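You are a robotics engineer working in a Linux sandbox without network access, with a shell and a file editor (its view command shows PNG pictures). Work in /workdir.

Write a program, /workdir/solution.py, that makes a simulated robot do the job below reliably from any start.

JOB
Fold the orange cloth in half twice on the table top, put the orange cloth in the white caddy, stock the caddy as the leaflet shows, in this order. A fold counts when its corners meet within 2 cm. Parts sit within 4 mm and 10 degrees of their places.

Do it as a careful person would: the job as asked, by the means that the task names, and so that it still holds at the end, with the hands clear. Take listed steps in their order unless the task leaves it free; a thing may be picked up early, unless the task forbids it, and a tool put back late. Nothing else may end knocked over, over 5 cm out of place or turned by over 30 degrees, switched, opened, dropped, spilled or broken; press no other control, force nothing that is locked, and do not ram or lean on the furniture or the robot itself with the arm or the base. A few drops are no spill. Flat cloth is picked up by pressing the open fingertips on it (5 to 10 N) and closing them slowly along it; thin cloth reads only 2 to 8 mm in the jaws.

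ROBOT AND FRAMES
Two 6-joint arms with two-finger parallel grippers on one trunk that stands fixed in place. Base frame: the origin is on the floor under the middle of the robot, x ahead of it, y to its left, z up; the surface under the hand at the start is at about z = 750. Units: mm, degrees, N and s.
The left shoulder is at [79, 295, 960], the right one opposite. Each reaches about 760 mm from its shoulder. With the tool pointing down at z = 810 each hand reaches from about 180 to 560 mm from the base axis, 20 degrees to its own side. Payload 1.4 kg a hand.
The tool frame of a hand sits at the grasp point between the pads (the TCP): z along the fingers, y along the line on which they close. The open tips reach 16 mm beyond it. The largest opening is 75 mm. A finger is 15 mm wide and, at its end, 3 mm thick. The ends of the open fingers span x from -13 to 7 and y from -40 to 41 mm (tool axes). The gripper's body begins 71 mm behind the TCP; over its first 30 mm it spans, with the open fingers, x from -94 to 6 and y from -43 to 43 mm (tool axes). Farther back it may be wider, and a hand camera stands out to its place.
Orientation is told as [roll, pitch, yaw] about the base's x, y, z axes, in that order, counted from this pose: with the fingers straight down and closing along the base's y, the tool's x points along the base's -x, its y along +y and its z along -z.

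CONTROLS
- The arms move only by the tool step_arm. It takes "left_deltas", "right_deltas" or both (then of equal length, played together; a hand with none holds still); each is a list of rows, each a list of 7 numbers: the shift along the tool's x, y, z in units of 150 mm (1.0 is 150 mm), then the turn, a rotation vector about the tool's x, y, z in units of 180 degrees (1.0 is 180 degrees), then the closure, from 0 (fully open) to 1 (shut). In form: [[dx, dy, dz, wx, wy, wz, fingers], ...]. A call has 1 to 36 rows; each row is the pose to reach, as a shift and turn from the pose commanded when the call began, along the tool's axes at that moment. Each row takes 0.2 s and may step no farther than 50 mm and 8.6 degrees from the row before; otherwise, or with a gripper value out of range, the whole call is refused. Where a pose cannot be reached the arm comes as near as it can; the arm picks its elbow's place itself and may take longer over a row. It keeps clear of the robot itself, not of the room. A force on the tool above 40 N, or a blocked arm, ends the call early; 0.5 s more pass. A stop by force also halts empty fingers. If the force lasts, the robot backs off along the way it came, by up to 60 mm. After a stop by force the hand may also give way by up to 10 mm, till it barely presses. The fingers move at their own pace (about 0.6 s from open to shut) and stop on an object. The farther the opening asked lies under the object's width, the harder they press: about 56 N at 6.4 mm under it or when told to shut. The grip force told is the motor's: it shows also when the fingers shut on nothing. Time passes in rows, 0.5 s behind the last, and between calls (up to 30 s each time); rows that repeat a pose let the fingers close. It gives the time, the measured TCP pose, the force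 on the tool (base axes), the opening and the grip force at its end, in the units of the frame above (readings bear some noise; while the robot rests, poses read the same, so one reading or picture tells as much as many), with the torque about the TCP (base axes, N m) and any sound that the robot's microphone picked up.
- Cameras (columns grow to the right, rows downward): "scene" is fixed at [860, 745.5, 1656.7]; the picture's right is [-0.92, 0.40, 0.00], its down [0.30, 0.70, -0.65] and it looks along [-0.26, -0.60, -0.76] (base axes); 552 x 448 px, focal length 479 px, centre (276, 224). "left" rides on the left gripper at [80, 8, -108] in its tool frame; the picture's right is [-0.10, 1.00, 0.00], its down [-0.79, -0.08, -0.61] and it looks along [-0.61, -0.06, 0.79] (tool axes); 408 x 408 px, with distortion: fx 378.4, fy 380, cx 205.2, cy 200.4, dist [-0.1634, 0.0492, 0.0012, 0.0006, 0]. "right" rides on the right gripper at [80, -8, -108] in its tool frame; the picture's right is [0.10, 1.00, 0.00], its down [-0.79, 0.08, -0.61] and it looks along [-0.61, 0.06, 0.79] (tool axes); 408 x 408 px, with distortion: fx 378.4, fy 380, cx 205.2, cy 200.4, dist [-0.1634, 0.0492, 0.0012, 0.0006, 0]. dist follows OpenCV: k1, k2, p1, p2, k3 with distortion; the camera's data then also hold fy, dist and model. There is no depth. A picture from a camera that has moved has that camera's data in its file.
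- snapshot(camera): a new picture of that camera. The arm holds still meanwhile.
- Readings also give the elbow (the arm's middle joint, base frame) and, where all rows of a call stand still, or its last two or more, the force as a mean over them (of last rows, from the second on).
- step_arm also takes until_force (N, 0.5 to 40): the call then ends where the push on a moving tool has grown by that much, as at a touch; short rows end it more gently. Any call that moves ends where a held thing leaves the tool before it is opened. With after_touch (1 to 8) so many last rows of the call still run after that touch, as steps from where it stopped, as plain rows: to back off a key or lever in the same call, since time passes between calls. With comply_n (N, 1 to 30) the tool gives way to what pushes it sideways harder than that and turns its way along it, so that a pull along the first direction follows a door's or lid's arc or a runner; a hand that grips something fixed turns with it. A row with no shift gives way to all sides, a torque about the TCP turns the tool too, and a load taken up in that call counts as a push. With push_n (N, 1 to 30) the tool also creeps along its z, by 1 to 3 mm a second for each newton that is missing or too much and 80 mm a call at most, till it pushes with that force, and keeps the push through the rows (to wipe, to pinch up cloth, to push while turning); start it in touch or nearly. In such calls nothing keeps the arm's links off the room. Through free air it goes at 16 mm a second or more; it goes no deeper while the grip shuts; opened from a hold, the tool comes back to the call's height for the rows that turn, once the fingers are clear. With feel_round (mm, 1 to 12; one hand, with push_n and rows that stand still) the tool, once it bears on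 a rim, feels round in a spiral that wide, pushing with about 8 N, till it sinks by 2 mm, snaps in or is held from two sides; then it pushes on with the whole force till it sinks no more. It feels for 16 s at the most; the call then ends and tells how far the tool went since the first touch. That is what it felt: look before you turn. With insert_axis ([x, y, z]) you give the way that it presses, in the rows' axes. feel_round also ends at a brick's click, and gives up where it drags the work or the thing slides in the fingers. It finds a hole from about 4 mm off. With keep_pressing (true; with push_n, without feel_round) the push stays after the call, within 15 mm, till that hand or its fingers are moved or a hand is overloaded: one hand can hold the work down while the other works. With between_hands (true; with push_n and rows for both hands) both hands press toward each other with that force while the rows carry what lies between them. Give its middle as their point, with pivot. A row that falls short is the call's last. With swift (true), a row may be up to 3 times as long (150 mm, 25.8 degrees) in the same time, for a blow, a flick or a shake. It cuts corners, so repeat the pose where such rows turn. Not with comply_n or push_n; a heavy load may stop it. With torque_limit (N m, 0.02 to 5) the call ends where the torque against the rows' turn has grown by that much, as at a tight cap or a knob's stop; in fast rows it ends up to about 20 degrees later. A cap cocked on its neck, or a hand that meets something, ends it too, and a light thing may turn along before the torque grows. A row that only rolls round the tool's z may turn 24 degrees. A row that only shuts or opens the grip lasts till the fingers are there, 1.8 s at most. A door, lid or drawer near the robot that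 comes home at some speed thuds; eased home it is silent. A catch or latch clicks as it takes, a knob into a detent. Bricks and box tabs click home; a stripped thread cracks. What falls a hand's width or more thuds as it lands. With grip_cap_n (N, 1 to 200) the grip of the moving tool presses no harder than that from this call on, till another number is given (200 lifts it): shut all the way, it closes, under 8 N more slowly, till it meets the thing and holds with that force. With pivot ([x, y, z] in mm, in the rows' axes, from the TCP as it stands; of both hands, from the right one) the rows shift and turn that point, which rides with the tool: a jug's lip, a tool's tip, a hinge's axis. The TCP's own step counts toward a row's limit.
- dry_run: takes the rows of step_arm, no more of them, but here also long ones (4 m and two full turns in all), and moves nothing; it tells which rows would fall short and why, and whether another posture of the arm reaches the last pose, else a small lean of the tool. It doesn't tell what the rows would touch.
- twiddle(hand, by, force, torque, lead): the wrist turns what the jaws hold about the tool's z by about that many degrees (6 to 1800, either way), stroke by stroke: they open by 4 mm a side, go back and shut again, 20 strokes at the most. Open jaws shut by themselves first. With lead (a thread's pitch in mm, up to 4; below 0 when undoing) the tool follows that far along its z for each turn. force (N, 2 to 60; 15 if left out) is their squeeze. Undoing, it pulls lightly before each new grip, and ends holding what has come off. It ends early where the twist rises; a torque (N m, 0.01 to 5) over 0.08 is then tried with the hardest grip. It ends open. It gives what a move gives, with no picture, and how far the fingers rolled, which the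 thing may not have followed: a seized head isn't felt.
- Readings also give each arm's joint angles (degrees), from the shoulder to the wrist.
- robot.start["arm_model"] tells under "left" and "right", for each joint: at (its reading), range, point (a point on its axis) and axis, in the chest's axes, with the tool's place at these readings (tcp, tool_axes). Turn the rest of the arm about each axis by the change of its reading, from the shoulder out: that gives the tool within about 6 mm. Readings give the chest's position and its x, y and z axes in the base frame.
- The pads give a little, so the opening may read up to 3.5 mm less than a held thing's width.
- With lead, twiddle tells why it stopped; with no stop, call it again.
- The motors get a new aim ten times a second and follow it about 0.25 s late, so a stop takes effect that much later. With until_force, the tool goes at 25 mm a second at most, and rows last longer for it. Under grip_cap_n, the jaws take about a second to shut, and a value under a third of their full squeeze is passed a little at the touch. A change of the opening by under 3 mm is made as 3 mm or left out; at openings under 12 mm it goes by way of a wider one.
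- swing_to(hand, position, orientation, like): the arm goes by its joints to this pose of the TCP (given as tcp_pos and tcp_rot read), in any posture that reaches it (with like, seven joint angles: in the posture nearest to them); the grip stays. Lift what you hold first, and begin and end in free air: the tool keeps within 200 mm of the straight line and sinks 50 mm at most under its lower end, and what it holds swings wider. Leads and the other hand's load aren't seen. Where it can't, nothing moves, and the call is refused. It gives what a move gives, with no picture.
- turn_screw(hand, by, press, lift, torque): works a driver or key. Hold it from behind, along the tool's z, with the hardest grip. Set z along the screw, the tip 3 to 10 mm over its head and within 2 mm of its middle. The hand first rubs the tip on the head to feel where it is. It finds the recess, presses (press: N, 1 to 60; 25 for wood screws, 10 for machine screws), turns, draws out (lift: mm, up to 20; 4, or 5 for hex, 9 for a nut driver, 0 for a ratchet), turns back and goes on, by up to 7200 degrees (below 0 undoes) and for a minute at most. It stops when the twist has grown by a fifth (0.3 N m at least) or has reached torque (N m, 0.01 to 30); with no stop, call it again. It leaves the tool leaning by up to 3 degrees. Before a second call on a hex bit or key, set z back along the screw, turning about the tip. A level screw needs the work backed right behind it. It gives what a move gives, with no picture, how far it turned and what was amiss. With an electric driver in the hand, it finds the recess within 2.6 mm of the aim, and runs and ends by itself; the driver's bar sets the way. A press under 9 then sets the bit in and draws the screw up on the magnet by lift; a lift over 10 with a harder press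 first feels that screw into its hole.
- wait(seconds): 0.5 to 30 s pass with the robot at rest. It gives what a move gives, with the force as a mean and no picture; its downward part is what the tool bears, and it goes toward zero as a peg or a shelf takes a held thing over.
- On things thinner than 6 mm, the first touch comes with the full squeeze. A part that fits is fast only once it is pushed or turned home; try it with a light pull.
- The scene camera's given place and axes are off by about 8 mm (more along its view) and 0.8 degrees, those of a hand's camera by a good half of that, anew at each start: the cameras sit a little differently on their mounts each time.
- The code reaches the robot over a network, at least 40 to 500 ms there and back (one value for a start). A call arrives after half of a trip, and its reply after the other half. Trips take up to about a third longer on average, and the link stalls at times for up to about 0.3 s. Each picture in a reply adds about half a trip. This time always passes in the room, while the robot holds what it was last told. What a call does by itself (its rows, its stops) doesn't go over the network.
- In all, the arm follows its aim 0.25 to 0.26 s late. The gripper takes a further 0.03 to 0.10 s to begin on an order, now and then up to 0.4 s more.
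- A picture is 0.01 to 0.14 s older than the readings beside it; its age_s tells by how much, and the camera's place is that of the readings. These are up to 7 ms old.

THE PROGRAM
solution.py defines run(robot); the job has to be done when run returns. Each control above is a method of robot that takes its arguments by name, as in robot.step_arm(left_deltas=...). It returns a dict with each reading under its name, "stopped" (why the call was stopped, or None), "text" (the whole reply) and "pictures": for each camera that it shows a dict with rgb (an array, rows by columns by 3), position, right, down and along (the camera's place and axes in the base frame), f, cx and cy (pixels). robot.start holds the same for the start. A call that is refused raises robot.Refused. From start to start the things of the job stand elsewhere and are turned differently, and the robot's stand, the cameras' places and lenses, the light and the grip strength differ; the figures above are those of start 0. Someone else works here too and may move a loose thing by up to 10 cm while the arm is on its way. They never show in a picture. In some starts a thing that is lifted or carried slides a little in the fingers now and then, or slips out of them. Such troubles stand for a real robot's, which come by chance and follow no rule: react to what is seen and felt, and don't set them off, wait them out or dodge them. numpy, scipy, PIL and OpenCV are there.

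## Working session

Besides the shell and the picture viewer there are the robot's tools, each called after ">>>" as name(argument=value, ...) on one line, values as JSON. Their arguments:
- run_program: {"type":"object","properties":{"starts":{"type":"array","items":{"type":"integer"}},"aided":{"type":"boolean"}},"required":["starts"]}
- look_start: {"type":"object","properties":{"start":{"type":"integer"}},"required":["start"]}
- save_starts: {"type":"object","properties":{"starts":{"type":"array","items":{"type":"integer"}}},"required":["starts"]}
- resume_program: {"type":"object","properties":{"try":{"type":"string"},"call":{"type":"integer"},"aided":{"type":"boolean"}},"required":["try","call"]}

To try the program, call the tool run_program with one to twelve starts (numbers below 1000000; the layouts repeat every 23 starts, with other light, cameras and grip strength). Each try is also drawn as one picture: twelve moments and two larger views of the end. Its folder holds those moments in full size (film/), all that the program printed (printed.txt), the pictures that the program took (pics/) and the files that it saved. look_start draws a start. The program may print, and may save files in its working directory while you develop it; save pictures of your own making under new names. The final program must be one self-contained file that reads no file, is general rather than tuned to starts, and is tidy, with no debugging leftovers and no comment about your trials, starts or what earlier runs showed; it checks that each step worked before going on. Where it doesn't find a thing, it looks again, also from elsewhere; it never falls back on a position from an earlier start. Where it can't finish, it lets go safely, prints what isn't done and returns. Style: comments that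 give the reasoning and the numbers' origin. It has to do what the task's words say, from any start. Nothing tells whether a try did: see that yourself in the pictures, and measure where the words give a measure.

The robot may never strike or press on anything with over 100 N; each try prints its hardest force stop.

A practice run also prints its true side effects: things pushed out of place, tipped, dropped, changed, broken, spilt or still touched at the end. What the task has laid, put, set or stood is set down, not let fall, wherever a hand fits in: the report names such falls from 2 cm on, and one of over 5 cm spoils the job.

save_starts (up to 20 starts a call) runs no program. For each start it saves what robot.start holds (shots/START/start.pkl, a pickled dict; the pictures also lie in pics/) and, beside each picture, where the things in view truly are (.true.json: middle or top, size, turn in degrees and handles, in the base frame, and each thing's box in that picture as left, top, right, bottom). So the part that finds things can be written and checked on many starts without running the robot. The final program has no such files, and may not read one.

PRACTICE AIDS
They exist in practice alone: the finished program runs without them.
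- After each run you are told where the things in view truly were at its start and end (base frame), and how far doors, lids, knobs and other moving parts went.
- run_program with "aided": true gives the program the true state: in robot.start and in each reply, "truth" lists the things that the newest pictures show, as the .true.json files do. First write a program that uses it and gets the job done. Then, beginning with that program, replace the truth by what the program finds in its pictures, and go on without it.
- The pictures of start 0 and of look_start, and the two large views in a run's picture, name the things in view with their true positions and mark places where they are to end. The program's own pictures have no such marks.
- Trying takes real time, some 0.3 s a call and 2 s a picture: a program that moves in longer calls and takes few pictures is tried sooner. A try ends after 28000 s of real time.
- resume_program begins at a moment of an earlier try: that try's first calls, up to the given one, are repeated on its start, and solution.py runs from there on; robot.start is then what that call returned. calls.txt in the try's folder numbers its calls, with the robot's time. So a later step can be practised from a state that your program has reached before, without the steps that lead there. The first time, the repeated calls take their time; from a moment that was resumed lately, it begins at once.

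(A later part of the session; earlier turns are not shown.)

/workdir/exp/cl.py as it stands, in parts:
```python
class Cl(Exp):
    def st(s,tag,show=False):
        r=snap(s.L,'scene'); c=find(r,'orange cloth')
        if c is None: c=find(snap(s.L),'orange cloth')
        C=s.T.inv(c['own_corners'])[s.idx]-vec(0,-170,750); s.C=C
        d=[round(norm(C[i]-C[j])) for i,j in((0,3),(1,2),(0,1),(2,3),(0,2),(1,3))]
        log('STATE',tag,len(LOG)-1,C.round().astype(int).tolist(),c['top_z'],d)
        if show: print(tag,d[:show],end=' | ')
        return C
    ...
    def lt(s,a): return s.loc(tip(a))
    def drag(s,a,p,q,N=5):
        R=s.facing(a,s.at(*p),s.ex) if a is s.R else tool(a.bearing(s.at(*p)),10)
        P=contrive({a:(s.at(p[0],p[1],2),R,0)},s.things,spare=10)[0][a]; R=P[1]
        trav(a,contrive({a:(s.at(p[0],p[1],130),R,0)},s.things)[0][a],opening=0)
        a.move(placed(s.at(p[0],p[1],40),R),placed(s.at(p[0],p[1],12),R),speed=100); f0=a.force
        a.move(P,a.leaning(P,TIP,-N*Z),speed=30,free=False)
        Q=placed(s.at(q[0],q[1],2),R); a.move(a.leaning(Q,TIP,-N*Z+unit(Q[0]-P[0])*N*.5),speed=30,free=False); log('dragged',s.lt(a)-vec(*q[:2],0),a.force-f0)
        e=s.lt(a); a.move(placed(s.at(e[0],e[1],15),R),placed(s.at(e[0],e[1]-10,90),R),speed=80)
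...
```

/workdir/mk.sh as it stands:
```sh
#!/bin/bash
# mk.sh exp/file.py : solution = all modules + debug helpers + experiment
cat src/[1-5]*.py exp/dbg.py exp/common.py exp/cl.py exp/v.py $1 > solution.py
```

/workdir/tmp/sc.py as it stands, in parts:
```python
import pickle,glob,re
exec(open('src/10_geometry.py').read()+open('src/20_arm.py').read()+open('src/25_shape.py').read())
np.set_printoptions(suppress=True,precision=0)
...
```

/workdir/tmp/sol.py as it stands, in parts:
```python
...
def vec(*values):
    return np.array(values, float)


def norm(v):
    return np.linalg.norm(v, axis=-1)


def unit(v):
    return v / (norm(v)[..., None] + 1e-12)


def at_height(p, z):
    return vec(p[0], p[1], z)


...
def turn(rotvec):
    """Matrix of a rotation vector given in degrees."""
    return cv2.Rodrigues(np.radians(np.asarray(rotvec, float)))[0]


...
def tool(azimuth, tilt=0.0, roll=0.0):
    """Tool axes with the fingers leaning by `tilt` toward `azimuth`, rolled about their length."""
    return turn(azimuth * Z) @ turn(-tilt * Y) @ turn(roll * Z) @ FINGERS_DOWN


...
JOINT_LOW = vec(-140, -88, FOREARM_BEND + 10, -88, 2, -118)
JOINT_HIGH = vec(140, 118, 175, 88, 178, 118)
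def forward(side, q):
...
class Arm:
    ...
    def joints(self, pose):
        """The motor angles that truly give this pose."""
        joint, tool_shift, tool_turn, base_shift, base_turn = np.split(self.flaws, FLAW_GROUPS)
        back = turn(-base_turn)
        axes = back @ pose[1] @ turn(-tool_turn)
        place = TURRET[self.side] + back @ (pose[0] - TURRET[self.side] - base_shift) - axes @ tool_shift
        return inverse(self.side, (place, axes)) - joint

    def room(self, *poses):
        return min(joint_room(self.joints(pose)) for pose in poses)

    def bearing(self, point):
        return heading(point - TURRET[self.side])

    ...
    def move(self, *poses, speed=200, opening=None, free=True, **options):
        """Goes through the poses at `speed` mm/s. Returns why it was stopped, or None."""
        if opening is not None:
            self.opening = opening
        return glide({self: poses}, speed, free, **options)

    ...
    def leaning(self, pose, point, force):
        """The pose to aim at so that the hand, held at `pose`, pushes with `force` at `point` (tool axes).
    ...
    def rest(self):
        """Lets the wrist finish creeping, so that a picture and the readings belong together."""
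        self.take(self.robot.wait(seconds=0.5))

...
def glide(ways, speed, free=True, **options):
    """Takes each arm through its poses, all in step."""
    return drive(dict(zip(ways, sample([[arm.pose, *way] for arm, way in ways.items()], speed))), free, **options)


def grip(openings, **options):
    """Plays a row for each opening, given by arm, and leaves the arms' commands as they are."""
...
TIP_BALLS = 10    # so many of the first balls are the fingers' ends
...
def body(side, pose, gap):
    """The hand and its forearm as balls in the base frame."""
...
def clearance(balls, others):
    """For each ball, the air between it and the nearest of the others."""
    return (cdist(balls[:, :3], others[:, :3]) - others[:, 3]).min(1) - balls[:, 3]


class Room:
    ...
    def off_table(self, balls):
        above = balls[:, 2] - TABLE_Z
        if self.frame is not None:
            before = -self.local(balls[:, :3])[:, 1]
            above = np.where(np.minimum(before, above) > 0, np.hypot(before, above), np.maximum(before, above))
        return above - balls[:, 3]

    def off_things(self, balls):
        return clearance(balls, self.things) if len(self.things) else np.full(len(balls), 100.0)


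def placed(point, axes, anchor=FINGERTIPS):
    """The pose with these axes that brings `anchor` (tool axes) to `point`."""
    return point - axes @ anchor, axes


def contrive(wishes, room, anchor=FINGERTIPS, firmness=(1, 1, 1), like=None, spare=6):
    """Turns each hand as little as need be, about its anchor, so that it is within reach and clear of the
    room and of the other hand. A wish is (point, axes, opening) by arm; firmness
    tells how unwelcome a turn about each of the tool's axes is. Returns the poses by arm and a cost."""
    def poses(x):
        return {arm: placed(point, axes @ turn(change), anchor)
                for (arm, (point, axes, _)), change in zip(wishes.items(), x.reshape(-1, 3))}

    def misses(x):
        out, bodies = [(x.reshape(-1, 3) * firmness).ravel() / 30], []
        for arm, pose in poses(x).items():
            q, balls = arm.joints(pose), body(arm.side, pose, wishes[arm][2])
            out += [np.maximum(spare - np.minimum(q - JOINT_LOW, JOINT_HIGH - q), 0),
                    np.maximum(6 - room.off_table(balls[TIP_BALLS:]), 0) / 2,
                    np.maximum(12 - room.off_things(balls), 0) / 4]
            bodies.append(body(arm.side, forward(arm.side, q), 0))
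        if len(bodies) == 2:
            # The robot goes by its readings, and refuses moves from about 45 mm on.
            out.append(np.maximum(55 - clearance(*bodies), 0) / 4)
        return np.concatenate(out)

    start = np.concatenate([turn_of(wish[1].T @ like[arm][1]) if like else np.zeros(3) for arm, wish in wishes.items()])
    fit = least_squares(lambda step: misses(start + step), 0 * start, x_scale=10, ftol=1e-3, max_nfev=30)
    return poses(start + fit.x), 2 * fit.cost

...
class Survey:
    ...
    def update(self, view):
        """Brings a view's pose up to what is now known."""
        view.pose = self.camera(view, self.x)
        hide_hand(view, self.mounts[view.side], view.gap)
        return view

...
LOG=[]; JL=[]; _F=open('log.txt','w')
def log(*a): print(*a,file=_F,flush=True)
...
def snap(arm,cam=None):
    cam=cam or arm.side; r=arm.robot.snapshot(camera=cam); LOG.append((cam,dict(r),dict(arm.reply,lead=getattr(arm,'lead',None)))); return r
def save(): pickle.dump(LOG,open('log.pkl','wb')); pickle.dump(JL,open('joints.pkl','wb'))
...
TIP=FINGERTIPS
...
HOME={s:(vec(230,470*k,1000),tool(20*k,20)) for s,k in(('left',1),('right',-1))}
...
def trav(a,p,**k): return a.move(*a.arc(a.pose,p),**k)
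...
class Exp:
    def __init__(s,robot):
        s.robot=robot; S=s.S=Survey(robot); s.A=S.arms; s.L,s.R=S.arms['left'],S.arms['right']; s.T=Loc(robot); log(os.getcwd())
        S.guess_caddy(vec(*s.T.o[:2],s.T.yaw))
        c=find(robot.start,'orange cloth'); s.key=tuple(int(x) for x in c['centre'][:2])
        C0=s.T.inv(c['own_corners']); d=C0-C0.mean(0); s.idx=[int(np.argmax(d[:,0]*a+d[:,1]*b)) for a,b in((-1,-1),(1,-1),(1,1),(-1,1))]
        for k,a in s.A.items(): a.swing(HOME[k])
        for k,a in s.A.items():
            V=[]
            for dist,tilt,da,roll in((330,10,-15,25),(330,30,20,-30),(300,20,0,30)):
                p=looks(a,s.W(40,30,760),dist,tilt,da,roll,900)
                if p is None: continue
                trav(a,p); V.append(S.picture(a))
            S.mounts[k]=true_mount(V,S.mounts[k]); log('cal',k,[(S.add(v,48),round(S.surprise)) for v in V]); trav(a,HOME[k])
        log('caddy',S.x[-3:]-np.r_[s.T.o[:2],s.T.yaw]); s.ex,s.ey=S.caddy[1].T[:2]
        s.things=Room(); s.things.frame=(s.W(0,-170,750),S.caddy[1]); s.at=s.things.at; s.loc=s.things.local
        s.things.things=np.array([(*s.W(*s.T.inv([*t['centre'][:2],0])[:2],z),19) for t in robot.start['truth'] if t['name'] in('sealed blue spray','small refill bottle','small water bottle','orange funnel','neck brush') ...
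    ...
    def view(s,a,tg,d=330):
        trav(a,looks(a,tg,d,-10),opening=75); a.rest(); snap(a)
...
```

View /workdir/tmp/a.png

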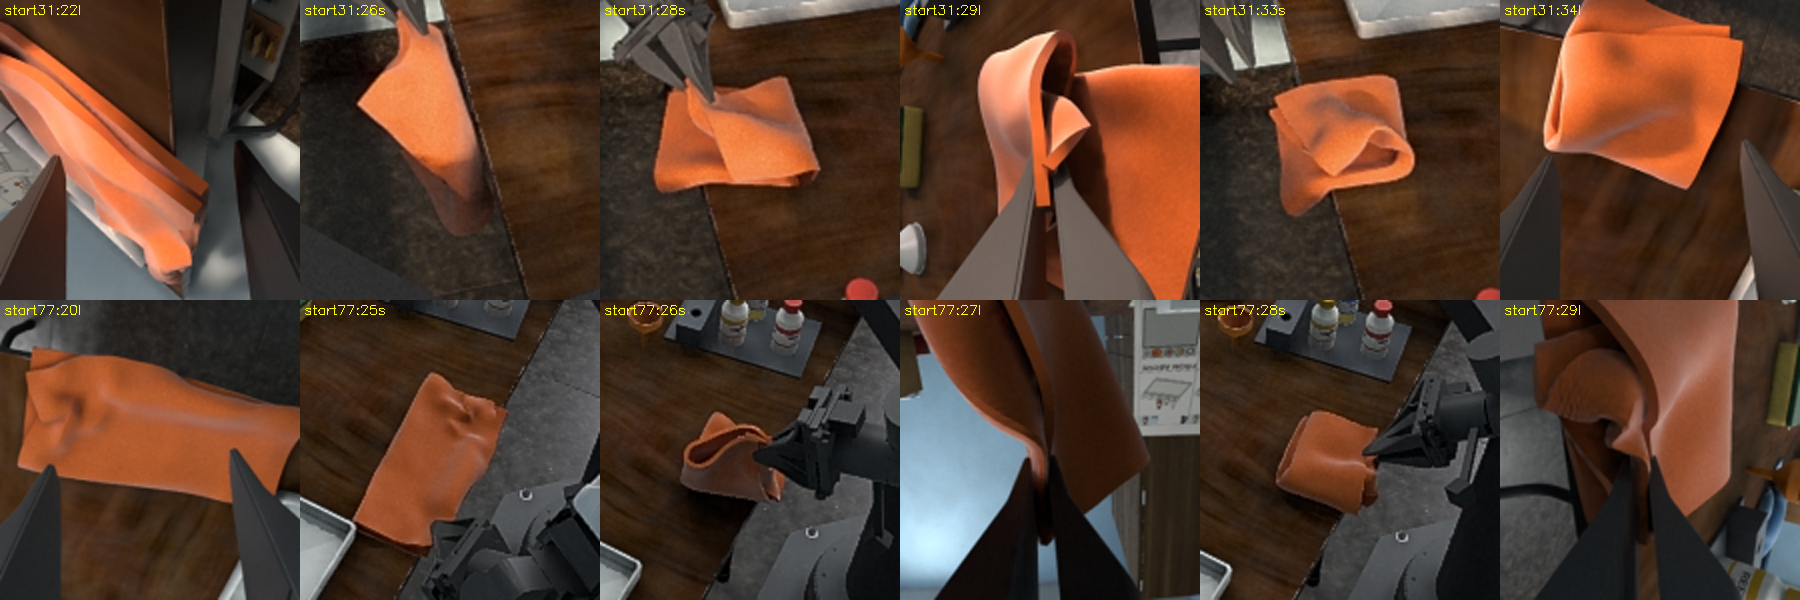

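```bash
cd /workdir
python3 - <<'E'
s=open('src/25_shape.py').read()
a=s.index("def contrive(")
s=s[:a]+'''def misfits(arm, pose, gap, room, spare=6):
    """By how much a pose comes too near to the joints' limits, the table and the things on it."""
    q, balls = arm.joints(pose), body(arm.side, pose, gap)
    return np.maximum(0, np.r_[spare - np.minimum(q - JOINT_LOW, JOINT_HIGH - q),
                               (6 - room.off_table(balls[TIP_BALLS:])) / 2, (12 - room.off_things(balls)) / 4])


def strain(arm, poses, gap, room):
    return sum((misfits(arm, pose, gap, room) ** 2).sum() for pose in poses)


'''+s[a:]
a=s.index("        out, bodies ="); b=s.index("        return np.concatenate(out)")
s=s[:a]+'''        tried = poses(x)
        out = [(x.reshape(-1, 3) * firmness).ravel() / 30]
        out += [misfits(arm, pose, wishes[arm][2], room, spare) for arm, pose in tried.items()]
        if len(tried) == 2:
            # The robot goes by its readings, and refuses moves from about 45 mm on.
            bodies = [body(arm.side, forward(arm.side, arm.joints(pose)), 0) for arm, pose in tried.items()]
            out.append(np.maximum(55 - clearance(*bodies), 0) / 4)
'''+s[b:]
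open('src/25_shape.py','w').write(s)
s=open('exp/dbg.py').read()
s=s.replace("dict(arm.reply,lead=getattr(arm,'lead',None))","dict(arm.reply,lead=getattr(arm,'lead',None),pose=arm.pose,**{k:f() for k,f in EXTRA.items()})").replace("LOG=[];","EXTRA={}; LOG=[];")
open('exp/dbg.py','w').write(s)
s=open('exp/common.py').read()
s=s.replace("s.at=s.things.at;","EXTRA.update(frame=lambda:s.things.frame,mounts=lambda:dict(S.mounts)); s.at=s.things.at;")
open('exp/common.py','w').write(s)
s=open('exp/cl.py').read()
s=s[:s.index("    def drag(")]
s+='''    def drag(s,a,p,d,N=4):
        at=s.at; R=tool(a.bearing(at(*p)),10)
        P=contrive({a:(at(p[0],p[1],2),R,0)},s.things,spare=10)[0][a]; R=P[1]
        trav(a,contrive({a:(at(p[0],p[1],110),R,0)},s.things)[0][a],opening=0)
        a.move(placed(at(p[0],p[1],40),R),placed(at(p[0],p[1],14),R),speed=100); f0=a.force
        a.move(P,a.leaning(P,TIP,-N*Z),speed=30,free=False); p0=s.lt(a); more=0*X
        for k in range(3):
            Q=placed(at(*(p0+d+more)[:2],2),R); a.move(a.leaning(Q,TIP,-N*Z),speed=40,free=False); e=at_height(p0+d-s.lt(a),0); log('dragged',p0-p,e,a.force-f0)
            if norm(e)<3: break
            more=more+e*.8
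        e=s.lt(a); a.move(placed(at(e[0],e[1],18),R),placed(at(e[0],e[1],90),R),speed=80)
    def low(s,x,y,z,g,pad): return placed(s.at(x,y,z),s.pad(*pad),TIP-pad[2]*g/2*Y)
    def pads(s,a,x,a0,sides=(1,-1),t0=55):
        out=[]
        for sg in sides:
            for t in(35,40,45,50,55,60):
                for an in range(-30 if sg>0 else -60,61 if sg>0 else 31,10):
                    pad=(t,an,sg); out.append((strain(a,[s.low(x,y,z,g,pad) for y,z,g in((-45,-30,60),(-11,-16,46),(-2,1,8))],40,s.things)+((t-t0)/20)**2+((an-a0)/40)**2,pad))
        return sorted(out)
    def scoop(s,a,x,pad):
        R=s.pad(*pad); log('scoop',a.side,x,pad)
        trav(a,contrive({a:(s.at(x,-60,100),R,60)},s.things)[0][a],opening=66); dy=0
        for k in range(3):
            low=lambda y,z,g: s.low(x,y+dy,z,g,pad)
            a.move(low(-45,-30,66),speed=120,opening=66); a.rest(); snap(a)
            a.move(low(-28,-32,66),low(-12,-30,66),speed=60)
            for y,z,g in((-10,-16,44),(-5,-5,22),(-2,1,9)): a.move(low(y,z,g),speed=40,opening=g)
            grip({a:[0,0]}); snap(a)
            log('scooped',a.gap,s.lt(a)); print('s',a.gap,end=' ')
            if a.gap<18: break
            grip({a:[50,50]}); dy-=5
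        assert 1<a.gap<18
    def letgo(s,pads,g=20):
        P={a:a.pose for a in pads}; up={a:pads[a][2]*P[a][1][:,1] for a in pads}
        for a in pads: a.opening=g
        glide({a:[P[a],P[a]] for a in pads},50,False)
        for y,z in((-32,-6),(-55,25)): s.go([{a:(s.loc(P[a][0]+P[a][1]@TIP)+vec(0,y,z),P[a][1]) for a in pads}],50,g)
        for a in pads: a.rest(); snap(a)
    def inspect(s,tag,x,n=0,a=None,d=300):
        a=a or s.L; s.view(a,s.at(x,30,0),d); return s.st(tag,n)
    def fold1(s,over=20,tm=35,free=205):
        E=s; L,Rt,at=E.L,E.R,E.at
        C=E.inspect('start',280,d=380)
        for k in range(5):
            NL,NR,FR,FL=C; e=vec(over-hang(NL),over-hang(NR)); log('need',e)
            if abs(e).max()<6: break
            u=unit(at_height(NR-NL,0)); v=np.cross(Z,u); w=np.clip(.5+.9*(e[1]-e[0])/max(abs(e).max(),1)*np.sign(e.sum()),.15,.85)
            d=e[0]+w*(e[1]-e[0]); p=NL+u*w*245+v*(over+14); p[1]=max(p[1],14); E.drag(L,at_height(p,0),-Y*d); C=E.inspect('dragged',280,d=380)
        print('d',k,end=' ')
        pads={L:E.pads(L,NL[0]+22,10)[0],Rt:E.pads(Rt,NR[0]-22,-10)[0]}; log(list(pads.values())); pads={a:p[1] for a,p in pads.items()}
        o={}
        for a,i,dx in((Rt,1,-22),(L,0,22)):
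            E.scoop(a,C[i][0]+dx,pads[a]); c0=C[i]; C=E.st('scooped'); o[a]=C[i]-E.lt(a); log('in hand',o[a],c0[0]-E.lt(a)[0],hang(c0))
        span=245-o[Rt][0]+o[L][0]-2; xr=max(E.lt(Rt)[0]-15,362); xs={L:xr-span,Rt:xr}; Rs={a:E.pad(*pads[a]) for a in pads}; Rm={a:E.pad(tm,*pads[a][1:]) for a in pads}
        def go(prof,speed,R): return s.go([{a:(vec(xs[a],*f(a)),R[a]) for a in xs} for f in prof],speed)
        far={a:np.sqrt(free**2-85**2)-over for a in xs}
        s.go([{a:(E.lt(a)+vec(0,-10,40),Rs[a]) for a in xs}],60)
        for k in range(3):
            go([lambda a:(-45,200),lambda a:(-45,110)],110,Rm); s.st('hang')
            go([lambda a:(30,100),lambda a:(far[a],85)],90,Rm); s.st('swept')
            go([lambda a:(100,95),lambda a:(55,82),lambda a:(20,52)],70,Rs); C=s.st('back')
            for a in xs: a.rest(); snap(a)
            h={L:hang(C[3]),Rt:hang(C[2])}; print('o',[round(x) for x in h.values()],end=' ')
            if max(abs(x-over) for x in h.values())<7: break
            for a in xs: far[a]+=np.clip(h[a]-over,-35,35)*.9
        dx=(C[3][0]+C[2][0]-(xs[L]+o[L][0]+xs[Rt]+o[Rt][0]))/2
        end={a:vec(xs[a]+dx,norm(o[a][1:])-h[a],7) for a in xs}
        s.go([{a:(end[a]+vec(0,y,z),Rs[a]) for a in Rs} for y,z in((4,16),(0,0))],50); s.st('laid')
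        for a in Rs: snap(a)
        E.letgo(pads); trav(Rt,HOME['right'])
        return E.inspect('F1',xr-100,2)
    def fold2(s,C,h=100,ym=15,d=24):
        E=s; NL,NR,FR,FL=C; ends={1:(NR+FR)/2,-1:(NL+FL)/2}; opts=[]
        for a in(E.L,E.R):
            for sg in(1,-1):
                c0,p0=E.pads(a,ends[sg][0]-sg*d,-10*sg,(sg,))[0]; c1,p1=E.pads(a,ends[-sg][0]+sg*d,-p0[1],(-sg,))[0]
                opts.append((c0+c1+(sg>0)*.5,a.side,sg,p0,p1))
        log(sorted(opts)); _,side,sg,q0,q1=min(opts); a=E.A[side]; print(side[0],sg,end=' ')
        i,j=((1,2),(0,3))[::sg]; E.scoop(a,ends[sg][0]-sg*d,q0); C=E.st('scooped'); o=(C[i[0]]+C[i[1]])/2-E.lt(a); log('in hand',o,ends[sg][0]-E.lt(a)[0],hang(ends[sg]))
        B=(C[j[0]]+C[j[1]])/2; p0=E.lt(a); p1=vec(B[0]+o[0],norm(o[1:])-hang(B),12); pts=[]
        for k in np.linspace(0,1,9)[1:]:
            w=np.sin(np.pi*k); p=p0+(p1-p0)*(.5-.5*np.cos(np.pi*k))+vec(0,ym*w,h*w); t=q0[0]+(q1[0]-q0[0])*k
            pts.append({a:(p,E.pad(t+(75-t)*w,q0[1]+(q1[1]-q0[1])*k,sg)@turn(-sg*180*k*Z))})
        E.go(pts[:4],70); E.st('mid'); E.go(pts[4:],70); E.st('laid'); snap(a); E.letgo({a:q1},24)
        if a is E.R: trav(a,HOME['right'])
        return E.inspect('F2',B[0]+sg*50,6,d=240),sg
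    def transfer(s,C,sg,d=30,tr=35):
        E=s; c=C.mean(0); x=c[0]+sg*d; a=E.L; _,pad=E.pads(a,x,0)[0]; E.scoop(a,x,pad); E.st('scooped'); R=E.pad(*pad); xt=75 if sg<0 else 10
        E.go([{a:(vec(*p),R)} for p in((x,0,30),(x,10,130),(xt,150,130))],120); E.st('carried')
        R=E.pad(45,*pad[1:]); E.go([{a:(vec(*p),R)} for p in((xt,160,90),(xt,145,50),(xt,120,14))],60); E.st('laid'); snap(a)
        R=E.pad(tr,*pad[1:]); pad=(tr,*pad[1:]); a.move(s.low(xt,118,8,20,pad),opening=20,speed=40,free=False); E.st('open')
        E.go([{a:(vec(*p),R)} for p in((xt,108,22),(xt,98,50),(xt,90,110))],50,20)
        s.view(a,s.at(xt+sg*30,140,0),240); return s.st('F3',6)
def hang(c): return -c[1] if c[1]>-3 else np.hypot(c[1],min(c[2]-3,0))*(1+.25*min(1,abs(min(c[2]-3,0))/40)*(abs(c[1])>8))
'''
open('exp/cl.py','w').write(s)
E
cat > exp/e12.py <<'E'
def run(robot):
  try:
    E=Cl(robot); C=E.fold1(); C,sg=E.fold2(C); E.transfer(C,sg)
  except (AssertionError,Trouble) as e: print('stop',e)
  finally: save()
E
./mk.sh exp/e12.py; sed 's/assert .*$/pass/' solution.py > tmp/sol.py; for k in 8 3 7 17 21; do python3 fake.py $k; grep -E "^\[\(" tmp/fk/log.txt | sed 's/np.float64//g; s/\(\.[0-9]\)[0-9]*/\1/g' | cut -c1-250;  grep " way" tmp/fk/log.txt | awk '$2>2' | cut -c1-100|head -4; done
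```

```text
d 4 s 74.9 s 74.9 s 74.9 s 74.9 s 74.9 s 74.9 o [-285, -286] o [-285, -286] o [-285, -286] F1 [242, 246] | l -1 s 74.9 s 74.9 s 74.9 F2 [242, 246, 248, 215, 338, 334] | s 74.9 s 74.9 s 74.9 F3 [242, 246, 248, 215, 338, 334] | time 319.8999999999999
[((0.0), (55, 10, -1)), ((0.0), (50, -10, -1))]
[((0.0), 'left', -1, (55, 10, -1), (50, -10, 1)), ((0.5), 'left', 1, (50, -10, 1), (55, 10, -1)), ((1625.3), 'right', 1, (60, 0, 1), (60, -50, -1)), ((1627.0), 'right', -1, (60, -50, -1), (60, 0, 1))]
d 4 s 75.0 s 75.0 s 75.0 s 75.0 s 75.0 s 75.0 o [-260, -278] o [-260, -278] o [-260, -278] F1 [242, 246] | l -1 s 75.0 s 75.0 s 75.0 F2 [242, 246, 249, 216, 338, 334] | s 75.0 s 75.0 s 75.0 F3 [242, 246, 249, 216, 338, 334] | time 310.99999999999994
[((0.0), (55, 10, -1)), ((0.0), (55, -10, -1))]
[((0.0), 'left', -1, (55, 10, -1), (55, -10, 1)), ((0.5), 'left', 1, (55, -10, 1), (55, 10, -1)), ((942.1), 'right', 1, (60, 10, 1), (55, -30, -1)), ((942.3), 'right', -1, (55, -30, -1), (60, 10, 1))]
d 4 s 75.0 s 75.0 s 75.0 s 75.0 s 75.0 s 75.0 o [-278, -274] o [-278, -274] o [-278, -274] F1 [242, 245] | l -1 s 75.0 s 75.0 s 75.0 F2 [242, 245, 248, 215, 338, 334] | s 75.0 s 75.0 s 75.0 stop the left arm cannot reach [665. 306. 773.]
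time 306.90000000000003
[((0.0), (55, 10, -1)), ((0.5), (55, -40, -1))]
[((0.2), 'left', -1, (55, 10, -1), (45, -10, 1)), ((0.7), 'left', 1, (45, -10, 1), (55, 10, -1)), ((9993.1), 'right', 1, (60, -20, 1), (35, -60, -1)), ((9995.6), 'right', -1, (35, -60, -1), (60, -20, 1))]
d 4 s 75.1 s 75.1 s 75.1 s 75.1 s 75.1 s 75.1 o [-273, -278] o [-273, -278] o [-273, -278] F1 [242, 246] | r -1 s 75.1 s 75.1 s 75.1 F2 [242, 246, 248, 215, 337, 334] | s 75.1 s 75.1 s 75.1 F3 [242, 246, 248, 215, 337, 334] | time 317.79999999999984
[((0.0), (55, 10, 1)), ((0.0), (55, 0, -1))]
[((0.8), 'right', -1, (55, 10, -1), (40, -30, 1)), ((1.3), 'right', 1, (40, -30, 1), (55, 30, -1)), ((79.4), 'left', -1, (50, 30, -1), (55, 0, 1)), ((79.7), 'left', 1, (55, 0, 1), (50, 30, -1))]
d 4 s 75.1 s 75.1 s 75.1 s 75.1 s 75.1 s 75.1 o [-276, -254] o [-276, -254] o [-276, -254] F1 [242, 245] | l -1 s 75.1 s 75.1 s 75.1 F2 [242, 245, 248, 216, 338, 334] | s 75.1 s 75.1 s 75.1 F3 [242, 245, 248, 216, 338, 334] | time 311.99999999999994
[((0.0), (55, 10, -1)), ((0.0), (55, -20, -1))]
[((0.0), 'left', -1, (55, 10, -1), (55, -10, 1)), ((0.5), 'left', 1, (55, -10, 1), (55, 10, -1)), ((2084.7), 'right', 1, (60, -30, 1), (60, -60, -1)), ((2087.0), 'right', -1, (60, -60, -1), (60, -30, 1))]
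```

```bash
cd /workdir; ls; ls src exp; wc -l src/* exp/*
```

```text
an1.py
an2.py
an3.py
an4.py
an5.py
an6.py
an7.py
an8.py
an9.py
exp
fake.py
lay.py
mk.sh
mont.py
pics
runs
shots
show.py
solution.py
src
start0
t_caddy.py
t_survey.py
tab.py
tmp
zoom.py
exp:
base0.py
base1.py
cl.py
common.py
dbg.py
e1.py
e10.py
e11.py
e12.py
e2.py
e3.py
e4.py
e5.py
e6.py
e7.py
e8.py
e9.py
v.py

src:
10_geometry.py
20_arm.py
25_shape.py
30_view.py
40_caddy.py
50_survey.py
  112 src/10_geometry.py
  207 src/20_arm.py
   94 src/25_shape.py
  158 src/30_view.py
  109 src/40_caddy.py
   72 src/50_survey.py
   26 exp/base0.py
   75 exp/base1.py
  115 exp/cl.py
   73 exp/common.py
   26 exp/dbg.py
   20 exp/e1.py
   40 exp/e10.py
   31 exp/e11.py
    5 exp/e12.py
   21 exp/e2.py
   39 exp/e3.py
   63 exp/e4.py
   72 exp/e5.py
   21 exp/e6.py
   29 exp/e7.py
   36 exp/e8.py
   31 exp/e9.py
    1 exp/v.py
 1476 total
```

```bash
cd /workdir; cat src/10_geometry.py src/20_arm.py
```

```text
import cv2
import numpy as np
from scipy.optimize import least_squares
from scipy.spatial.distance import cdist
from scipy.spatial.transform import Rotation

# ------------------------------------------------------------------ geometry

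TABLE_Z = 750.0
X, Y, Z = np.eye(3)
FINGERS_DOWN = np.diag([-1.0, 1.0, -1.0])    # the tool's axes at roll = pitch = yaw = 0


def vec(*values):
    return np.array(values, float)


def norm(v):
    return np.linalg.norm(v, axis=-1)


def unit(v):
    return v / (norm(v)[..., None] + 1e-12)


def at_height(p, z):
    return vec(p[0], p[1], z)


def heading(v):
    return np.degrees(np.arctan2(v[1], v[0]))


def toward(deg):
    return vec(np.cos(np.radians(deg)), np.sin(np.radians(deg)), 0)


def wrap(deg, period=360.0):
    return (deg + period / 2) % period - period / 2


def turn(rotvec):
    """Matrix of a rotation vector given in degrees."""
    return cv2.Rodrigues(np.radians(np.asarray(rotvec, float)))[0]


def turn_of(matrix):
    return Rotation.from_matrix(matrix).as_rotvec(degrees=True)


def tool(azimuth, tilt=0.0, roll=0.0):
    """Tool axes with the fingers leaning by `tilt` toward `azimuth`, rolled about their length."""
    return turn(azimuth * Z) @ turn(-tilt * Y) @ turn(roll * Z) @ FINGERS_DOWN


def from_rpy(rpy):
    return Rotation.from_euler("xyz", rpy, degrees=True).as_matrix() @ FINGERS_DOWN


def to_rpy(axes):
    return Rotation.from_matrix(axes @ FINGERS_DOWN).as_euler("xyz", degrees=True)


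def blend(a, b, share):
    """The pose at `share` of the straight way from pose a to pose b; a pose is (place, axes)."""
    return a[0] + share * (b[0] - a[0]), a[1] @ turn(share * turn_of(a[1].T @ b[1]))


def apart(a, b):
    """Distance in mm and angle in degrees between two poses."""
    return norm(a[0] - b[0]), norm(turn_of(a[1].T @ b[1]))


# The arm in closed form, with the lengths and ranges of robot.start["arm_model"]: a turret, three
# pitch joints in one upright plane, then a swing and a roll of the wrist.
TURRET = {"left": vec(60, 300, 960), "right": vec(60, -300, 960)}
SHOULDER_OUT, UPPER_ARM, FOREARM, WRIST_LINK, FOREARM_BEND = 20.0, 264.0, 252.2, 74.0, 13.76
WRIST_IN_TOOL = vec(-44, 0, -166.3)
# The elbow's lower bound keeps 10 degrees from the stretched arm, where it cannot be steered.
JOINT_LOW = vec(-140, -88, FOREARM_BEND + 10, -88, 2, -118)
JOINT_HIGH = vec(140, 118, 175, 88, 178, 118)


def forward(side, q):
    plane = turn(q[0] * Z)
    a = np.radians([q[1], q[1] + q[2] - FOREARM_BEND, q[1] + q[2] + q[3]])
    links = vec(UPPER_ARM, FOREARM, WRIST_LINK)
    wrist = TURRET[side] + plane @ vec(SHOULDER_OUT + links @ np.sin(a), 0, links @ np.cos(a))
    axes = plane @ turn(q[1:4].sum() * Y) @ turn((q[4] - 90) * X) @ turn(q[5] * Z)
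    return wrist - axes @ WRIST_IN_TOOL, axes


def inverse(side, pose):
    """Joint angles for a pose, elbow up. Beyond reach, the elbow's angle runs on below its bound."""
    wrist = pose[0] + pose[1] @ WRIST_IN_TOOL - TURRET[side]
    azimuth = heading(wrist)
    m = turn(-azimuth * Z) @ pose[1]
    pitch = np.arctan2(m[0, 2], m[2, 2]) % (2 * np.pi)
    out = norm(wrist[:2]) - SHOULDER_OUT - WRIST_LINK * np.sin(pitch)
    up = wrist[2] - WRIST_LINK * np.cos(pitch)
    c = (out ** 2 + up ** 2 - UPPER_ARM ** 2 - FOREARM ** 2) / (2 * UPPER_ARM * FOREARM)
    bend = np.arccos(max(c, -1.0)) if c < 1 else 1 - c
    shoulder = np.arctan2(out, up) - np.arctan2(FOREARM * np.sin(bend), UPPER_ARM + FOREARM * np.cos(bend))
    shoulder, elbow = np.degrees(shoulder), np.degrees(bend) + FOREARM_BEND
    return vec(azimuth, shoulder, elbow, np.degrees(pitch) - shoulder - elbow,
               90 - np.degrees(np.arcsin(np.clip(m[1, 2], -1, 1))), np.degrees(np.arctan2(m[1, 0], m[1, 1])))


def joint_room(q):
    """Degrees left to the nearest joint limit."""
    return min((q - JOINT_LOW).min(), (JOINT_HIGH - q).min())


# ------------------------------------------------------------------ moving the arms

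class Trouble(Exception):
    """A step that cannot be carried out as planned."""


FULL_GAP = 75.0
ROW_MM, ROW_DEG, MAX_ROWS = 48.0, 8.3, 36    # just inside the limits of step_arm
# Friction lets each joint trail its command by about this many degrees. These are first guesses:
# every free move refines them.
JOINT_PLAY = vec(0.42, 1.1, 0.95, 0.9, 0.85, 0.85)
JOINT_GIVE = vec(0.5, 0.5, 0.42, 2.2, 3.5, 3.5)    # degrees per N m, from pressing on the table
# The gears' slack: a link stays this far behind its motor (measured with the hand cameras).
BACKLASH = vec(0.2, 0.07, 0.05, 0.05, 0.1, 0.1)
# Why the tool is not where it is read, each with its usual size: zero errors of the six joints
# (degrees), shift (mm) and turn of the tool, shift and turn of the arm's foot.
FLAW_SIZES = np.r_[0.6, [1.2] * 5, [2.5] * 3, 0.5, 0.5, 1.2, [2.0] * 3, [0.3] * 3]
FLAW_GROUPS = [6, 9, 12, 15]


def flawed(side, q, flaws):
    joint, tool_shift, tool_turn, base_shift, base_turn = np.split(flaws, FLAW_GROUPS)
    place, axes = forward(side, q + joint)
    foot = turn(base_turn)
    return TURRET[side] + base_shift + foot @ (place + axes @ tool_shift - TURRET[side]), foot @ axes @ turn(tool_turn)


def sample(ways, speed):
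    """One pose per 0.2 s row along straight pieces through equally many poses per way, easing in and out."""
    spans = np.max([[max(mm / (0.2 * speed), deg / np.clip(0.06 * speed, 3, 7), 1e-3)
                     for mm, deg in map(apart, way[:-1], way[1:])] for way in ways], 0)
    marks = np.r_[0, np.cumsum(spans)]
    steps = np.r_[0.5, np.ones(int(np.ceil(marks[-1] - 1.3))), 0.55, 0.25] if marks[-1] > 1.3 else np.ones(2)
    where = np.interp(np.cumsum(steps) / steps.sum() * marks[-1], marks, np.arange(len(marks)))
    index = np.minimum(where.astype(int), len(marks) - 2)
    return [[blend(way[i], way[i + 1], w - i) for i, w in zip(index, where)] for way in ways]


class Arm:
    """One arm. Poses given to it and taken from it are true ones, not the motors' readings."""

    def __init__(self, robot, side):
        self.robot, self.side = robot, side
        self.flaws = np.zeros(len(FLAW_SIZES))
        self.opening = FULL_GAP
        # Per joint: the middle and the half width of its play, their covariance, and the side of
        # the play (-1 to 1) that the command is on.
        self.play = np.c_[np.zeros(6), JOINT_PLAY]
        self.play_cov = np.tile(np.diag([0.05, 0.03]), (6, 1, 1))
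        self.lead = np.zeros(6)
        self.take(robot.start)
        self.command = self.reading

    def take(self, reply):
        def get(name):
            return reply[f"{self.side}_{name}"]
        self.reading = vec(*get("tcp_pos")), from_rpy(get("tcp_rot"))
        self.q = inverse(self.side, self.reading)
        self.force, self.gap = vec(*get("wrist_force")), get("finger_gap")
        self.reply = reply

    @property
    def pose(self):
        return flawed(self.side, self.q - BACKLASH * self.lead, self.flaws)

    def joints(self, pose):
        """The motor angles that truly give this pose."""
        joint, tool_shift, tool_turn, base_shift, base_turn = np.split(self.flaws, FLAW_GROUPS)
        back = turn(-base_turn)
        axes = back @ pose[1] @ turn(-tool_turn)
        place = TURRET[self.side] + back @ (pose[0] - TURRET[self.side] - base_shift) - axes @ tool_shift
        return inverse(self.side, (place, axes)) - joint

    def room(self, *poses):
        return min(joint_room(self.joints(pose)) for pose in poses)

    def bearing(self, point):
        return heading(point - TURRET[self.side])

    def commands(self, path):
        """The poses to command so that the joints, trailing by their play, follow the path."""
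        middle, half = self.play.T
        self.lead = np.clip((inverse(self.side, self.command) - self.q - middle) / half, -1, 1)
        before, out = self.q - BACKLASH * self.lead, []
        for pose in path:
            q = self.joints(pose)
            if joint_room(q) < -4:
                raise Trouble(f"the {self.side} arm cannot reach {pose[0].round()}")
            self.lead = np.clip(self.lead + (q - before) / 0.1, -1, 1)
            out.append(forward(self.side, q + middle + self.lead * (half + BACKLASH)))
            before = q
        return out

    def learn(self, q_before):
        """Kalman step: a joint that has just moved freely trails by one half of its play."""
        trail = inverse(self.side, self.command) - self.q
        travel = abs(self.q - q_before)
        self.play_cov += np.eye(2) * 0.003 * min(1 + travel.max() / 8, 4)
        for j in np.flatnonzero((travel > 0.2) & (abs(self.lead) > 0.99)):
            h = vec(1, self.lead[j])
            # Stick and slip scatter it by 0.2 degrees; after a fast move the joint is still creeping.
            noise = 0.04 + (travel[j] / 25) ** 2
            gain = self.play_cov[j] @ h / (h @ self.play_cov[j] @ h + noise)
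            self.play[j] += gain * (trail[j] - h @ self.play[j])
            self.play_cov[j] -= np.outer(gain, h @ self.play_cov[j])
        self.play[:, 1] = np.clip(self.play[:, 1], 0.4 * JOINT_PLAY, 2 * JOINT_PLAY)

    def row(self, command, opening):
        place, axes = self.command
        return np.r_[axes.T @ (command[0] - place) / 150, turn_of(axes.T @ command[1]) / 180,
                     1 - opening / FULL_GAP].tolist()

    def move(self, *poses, speed=200, opening=None, free=True, **options):
        """Goes through the poses at `speed` mm/s. Returns why it was stopped, or None."""
        if opening is not None:
            self.opening = opening
        return glide({self: poses}, speed, free, **options)

    def arc(self, start, goal):
        """Poses on the way on which every joint turns evenly; it stays within reach if its ends do."""
        a, b = self.joints(start), self.joints(goal)
        n = int(abs(b - a).max() / 6) + 1
        return [flawed(self.side, a + (b - a) * k / n, self.flaws) for k in range(1, n + 1)]

    def settle(self, pose, within=1.0, tries=2):
        for _ in range(tries):
            mm, deg = apart(self.pose, pose)
            if mm < within and deg < 0.6 * within:
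                break
            self.move(pose, speed=60)

    def leaning(self, pose, point, force):
        """The pose to aim at so that the hand, held at `pose`, pushes with `force` at `point` (tool axes).
        Aiming straight into the table instead would make the soft wrist skid."""
        q = self.joints(pose)

        def place(q):
            return compose(flawed(self.side, q, self.flaws), (point, pose[1]))[0]

        torques = force @ jacobian(place, q)[1] * np.degrees(1e-3)
        return flawed(self.side, np.clip(q + JOINT_GIVE * torques, JOINT_LOW, JOINT_HIGH), self.flaws)

    def rest(self):
        """Lets the wrist finish creeping, so that a picture and the readings belong together."""
        self.take(self.robot.wait(seconds=0.5))

    def swing(self, pose):
        """A move by the joints. Its aim is absolute, so it also makes the command known exactly."""
        q_before, q = self.q, self.joints(pose)
        self.lead = np.sign(q - q_before)
        command = forward(self.side, q + self.play[:, 0] + self.lead * self.play[:, 1])
        self.take(self.robot.swing_to(hand=self.side, position=command[0].tolist(),
                                      orientation=to_rpy(command[1]).tolist()))
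        self.command = command
        self.learn(q_before)


def drive(paths, free=True, **options):
    """Plays equally long paths, given by arm. Returns why they were stopped, or None."""
    arms = list(paths)
    q_before = [arm.q for arm in arms]
    rows = [tuple(arm.command for arm in arms)]
    for goal in zip(*[arm.commands(paths[arm]) for arm in arms]):
        last = rows[-1]
        n = int(max(max(mm / ROW_MM, deg / ROW_DEG) for mm, deg in map(apart, last, goal))) + 1
        rows += [tuple(blend(a, b, k / n) for a, b in zip(last, goal)) for k in range(1, n + 1)]
    for first in range(1, len(rows), MAX_ROWS):
        part = rows[first:first + MAX_ROWS]
        deltas = {arm.side + "_deltas": [arm.row(r[i], arm.opening) for r in part] for i, arm in enumerate(arms)}
        reply = arms[0].robot.step_arm(**deltas, **options)
        stopped = reply["stopped"] or ("out of reach" if "out of reach" in reply["text"] else None)
        for i, arm in enumerate(arms):
            arm.take(reply)
            arm.command = part[-1][i]
            if stopped and "measured one" in stopped:
                arm.command = arm.reading
            elif stopped:
                # The command then rests on the rows' way, level with the tool.
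                way = [r[i] for r in rows[first - 1:first + MAX_ROWS]]
                way = [blend(a, b, s) for a, b in zip(way[:-1], way[1:]) for s in np.linspace(0, 1, 12)]
                arm.command = min(way, key=lambda pose: np.dot(apart(pose, arm.reading), (1, 0.3)))
                arm.play_cov[:, 0, 0] += 0.3
        if stopped:
            return stopped
    if free:
        for arm, q in zip(arms, q_before):
            arm.learn(q)
    return None



def glide(ways, speed, free=True, **options):
    """Takes each arm through its poses, all in step."""
    return drive(dict(zip(ways, sample([[arm.pose, *way] for arm, way in ways.items()], speed))), free, **options)


def grip(openings, **options):
    """Plays a row for each opening, given by arm, and leaves the arms' commands as they are."""
    deltas = {arm.side + "_deltas": [arm.row(arm.command, o) for o in rows] for arm, rows in openings.items()}
    reply = next(iter(openings)).robot.step_arm(**deltas, **options)
    for arm, rows in openings.items():
        arm.take(reply)
        arm.opening = rows[-1]
        if reply["stopped"]:
            arm.command, arm.opening = arm.reading, np.clip(arm.gap, 0, FULL_GAP)
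    return reply["stopped"]
```

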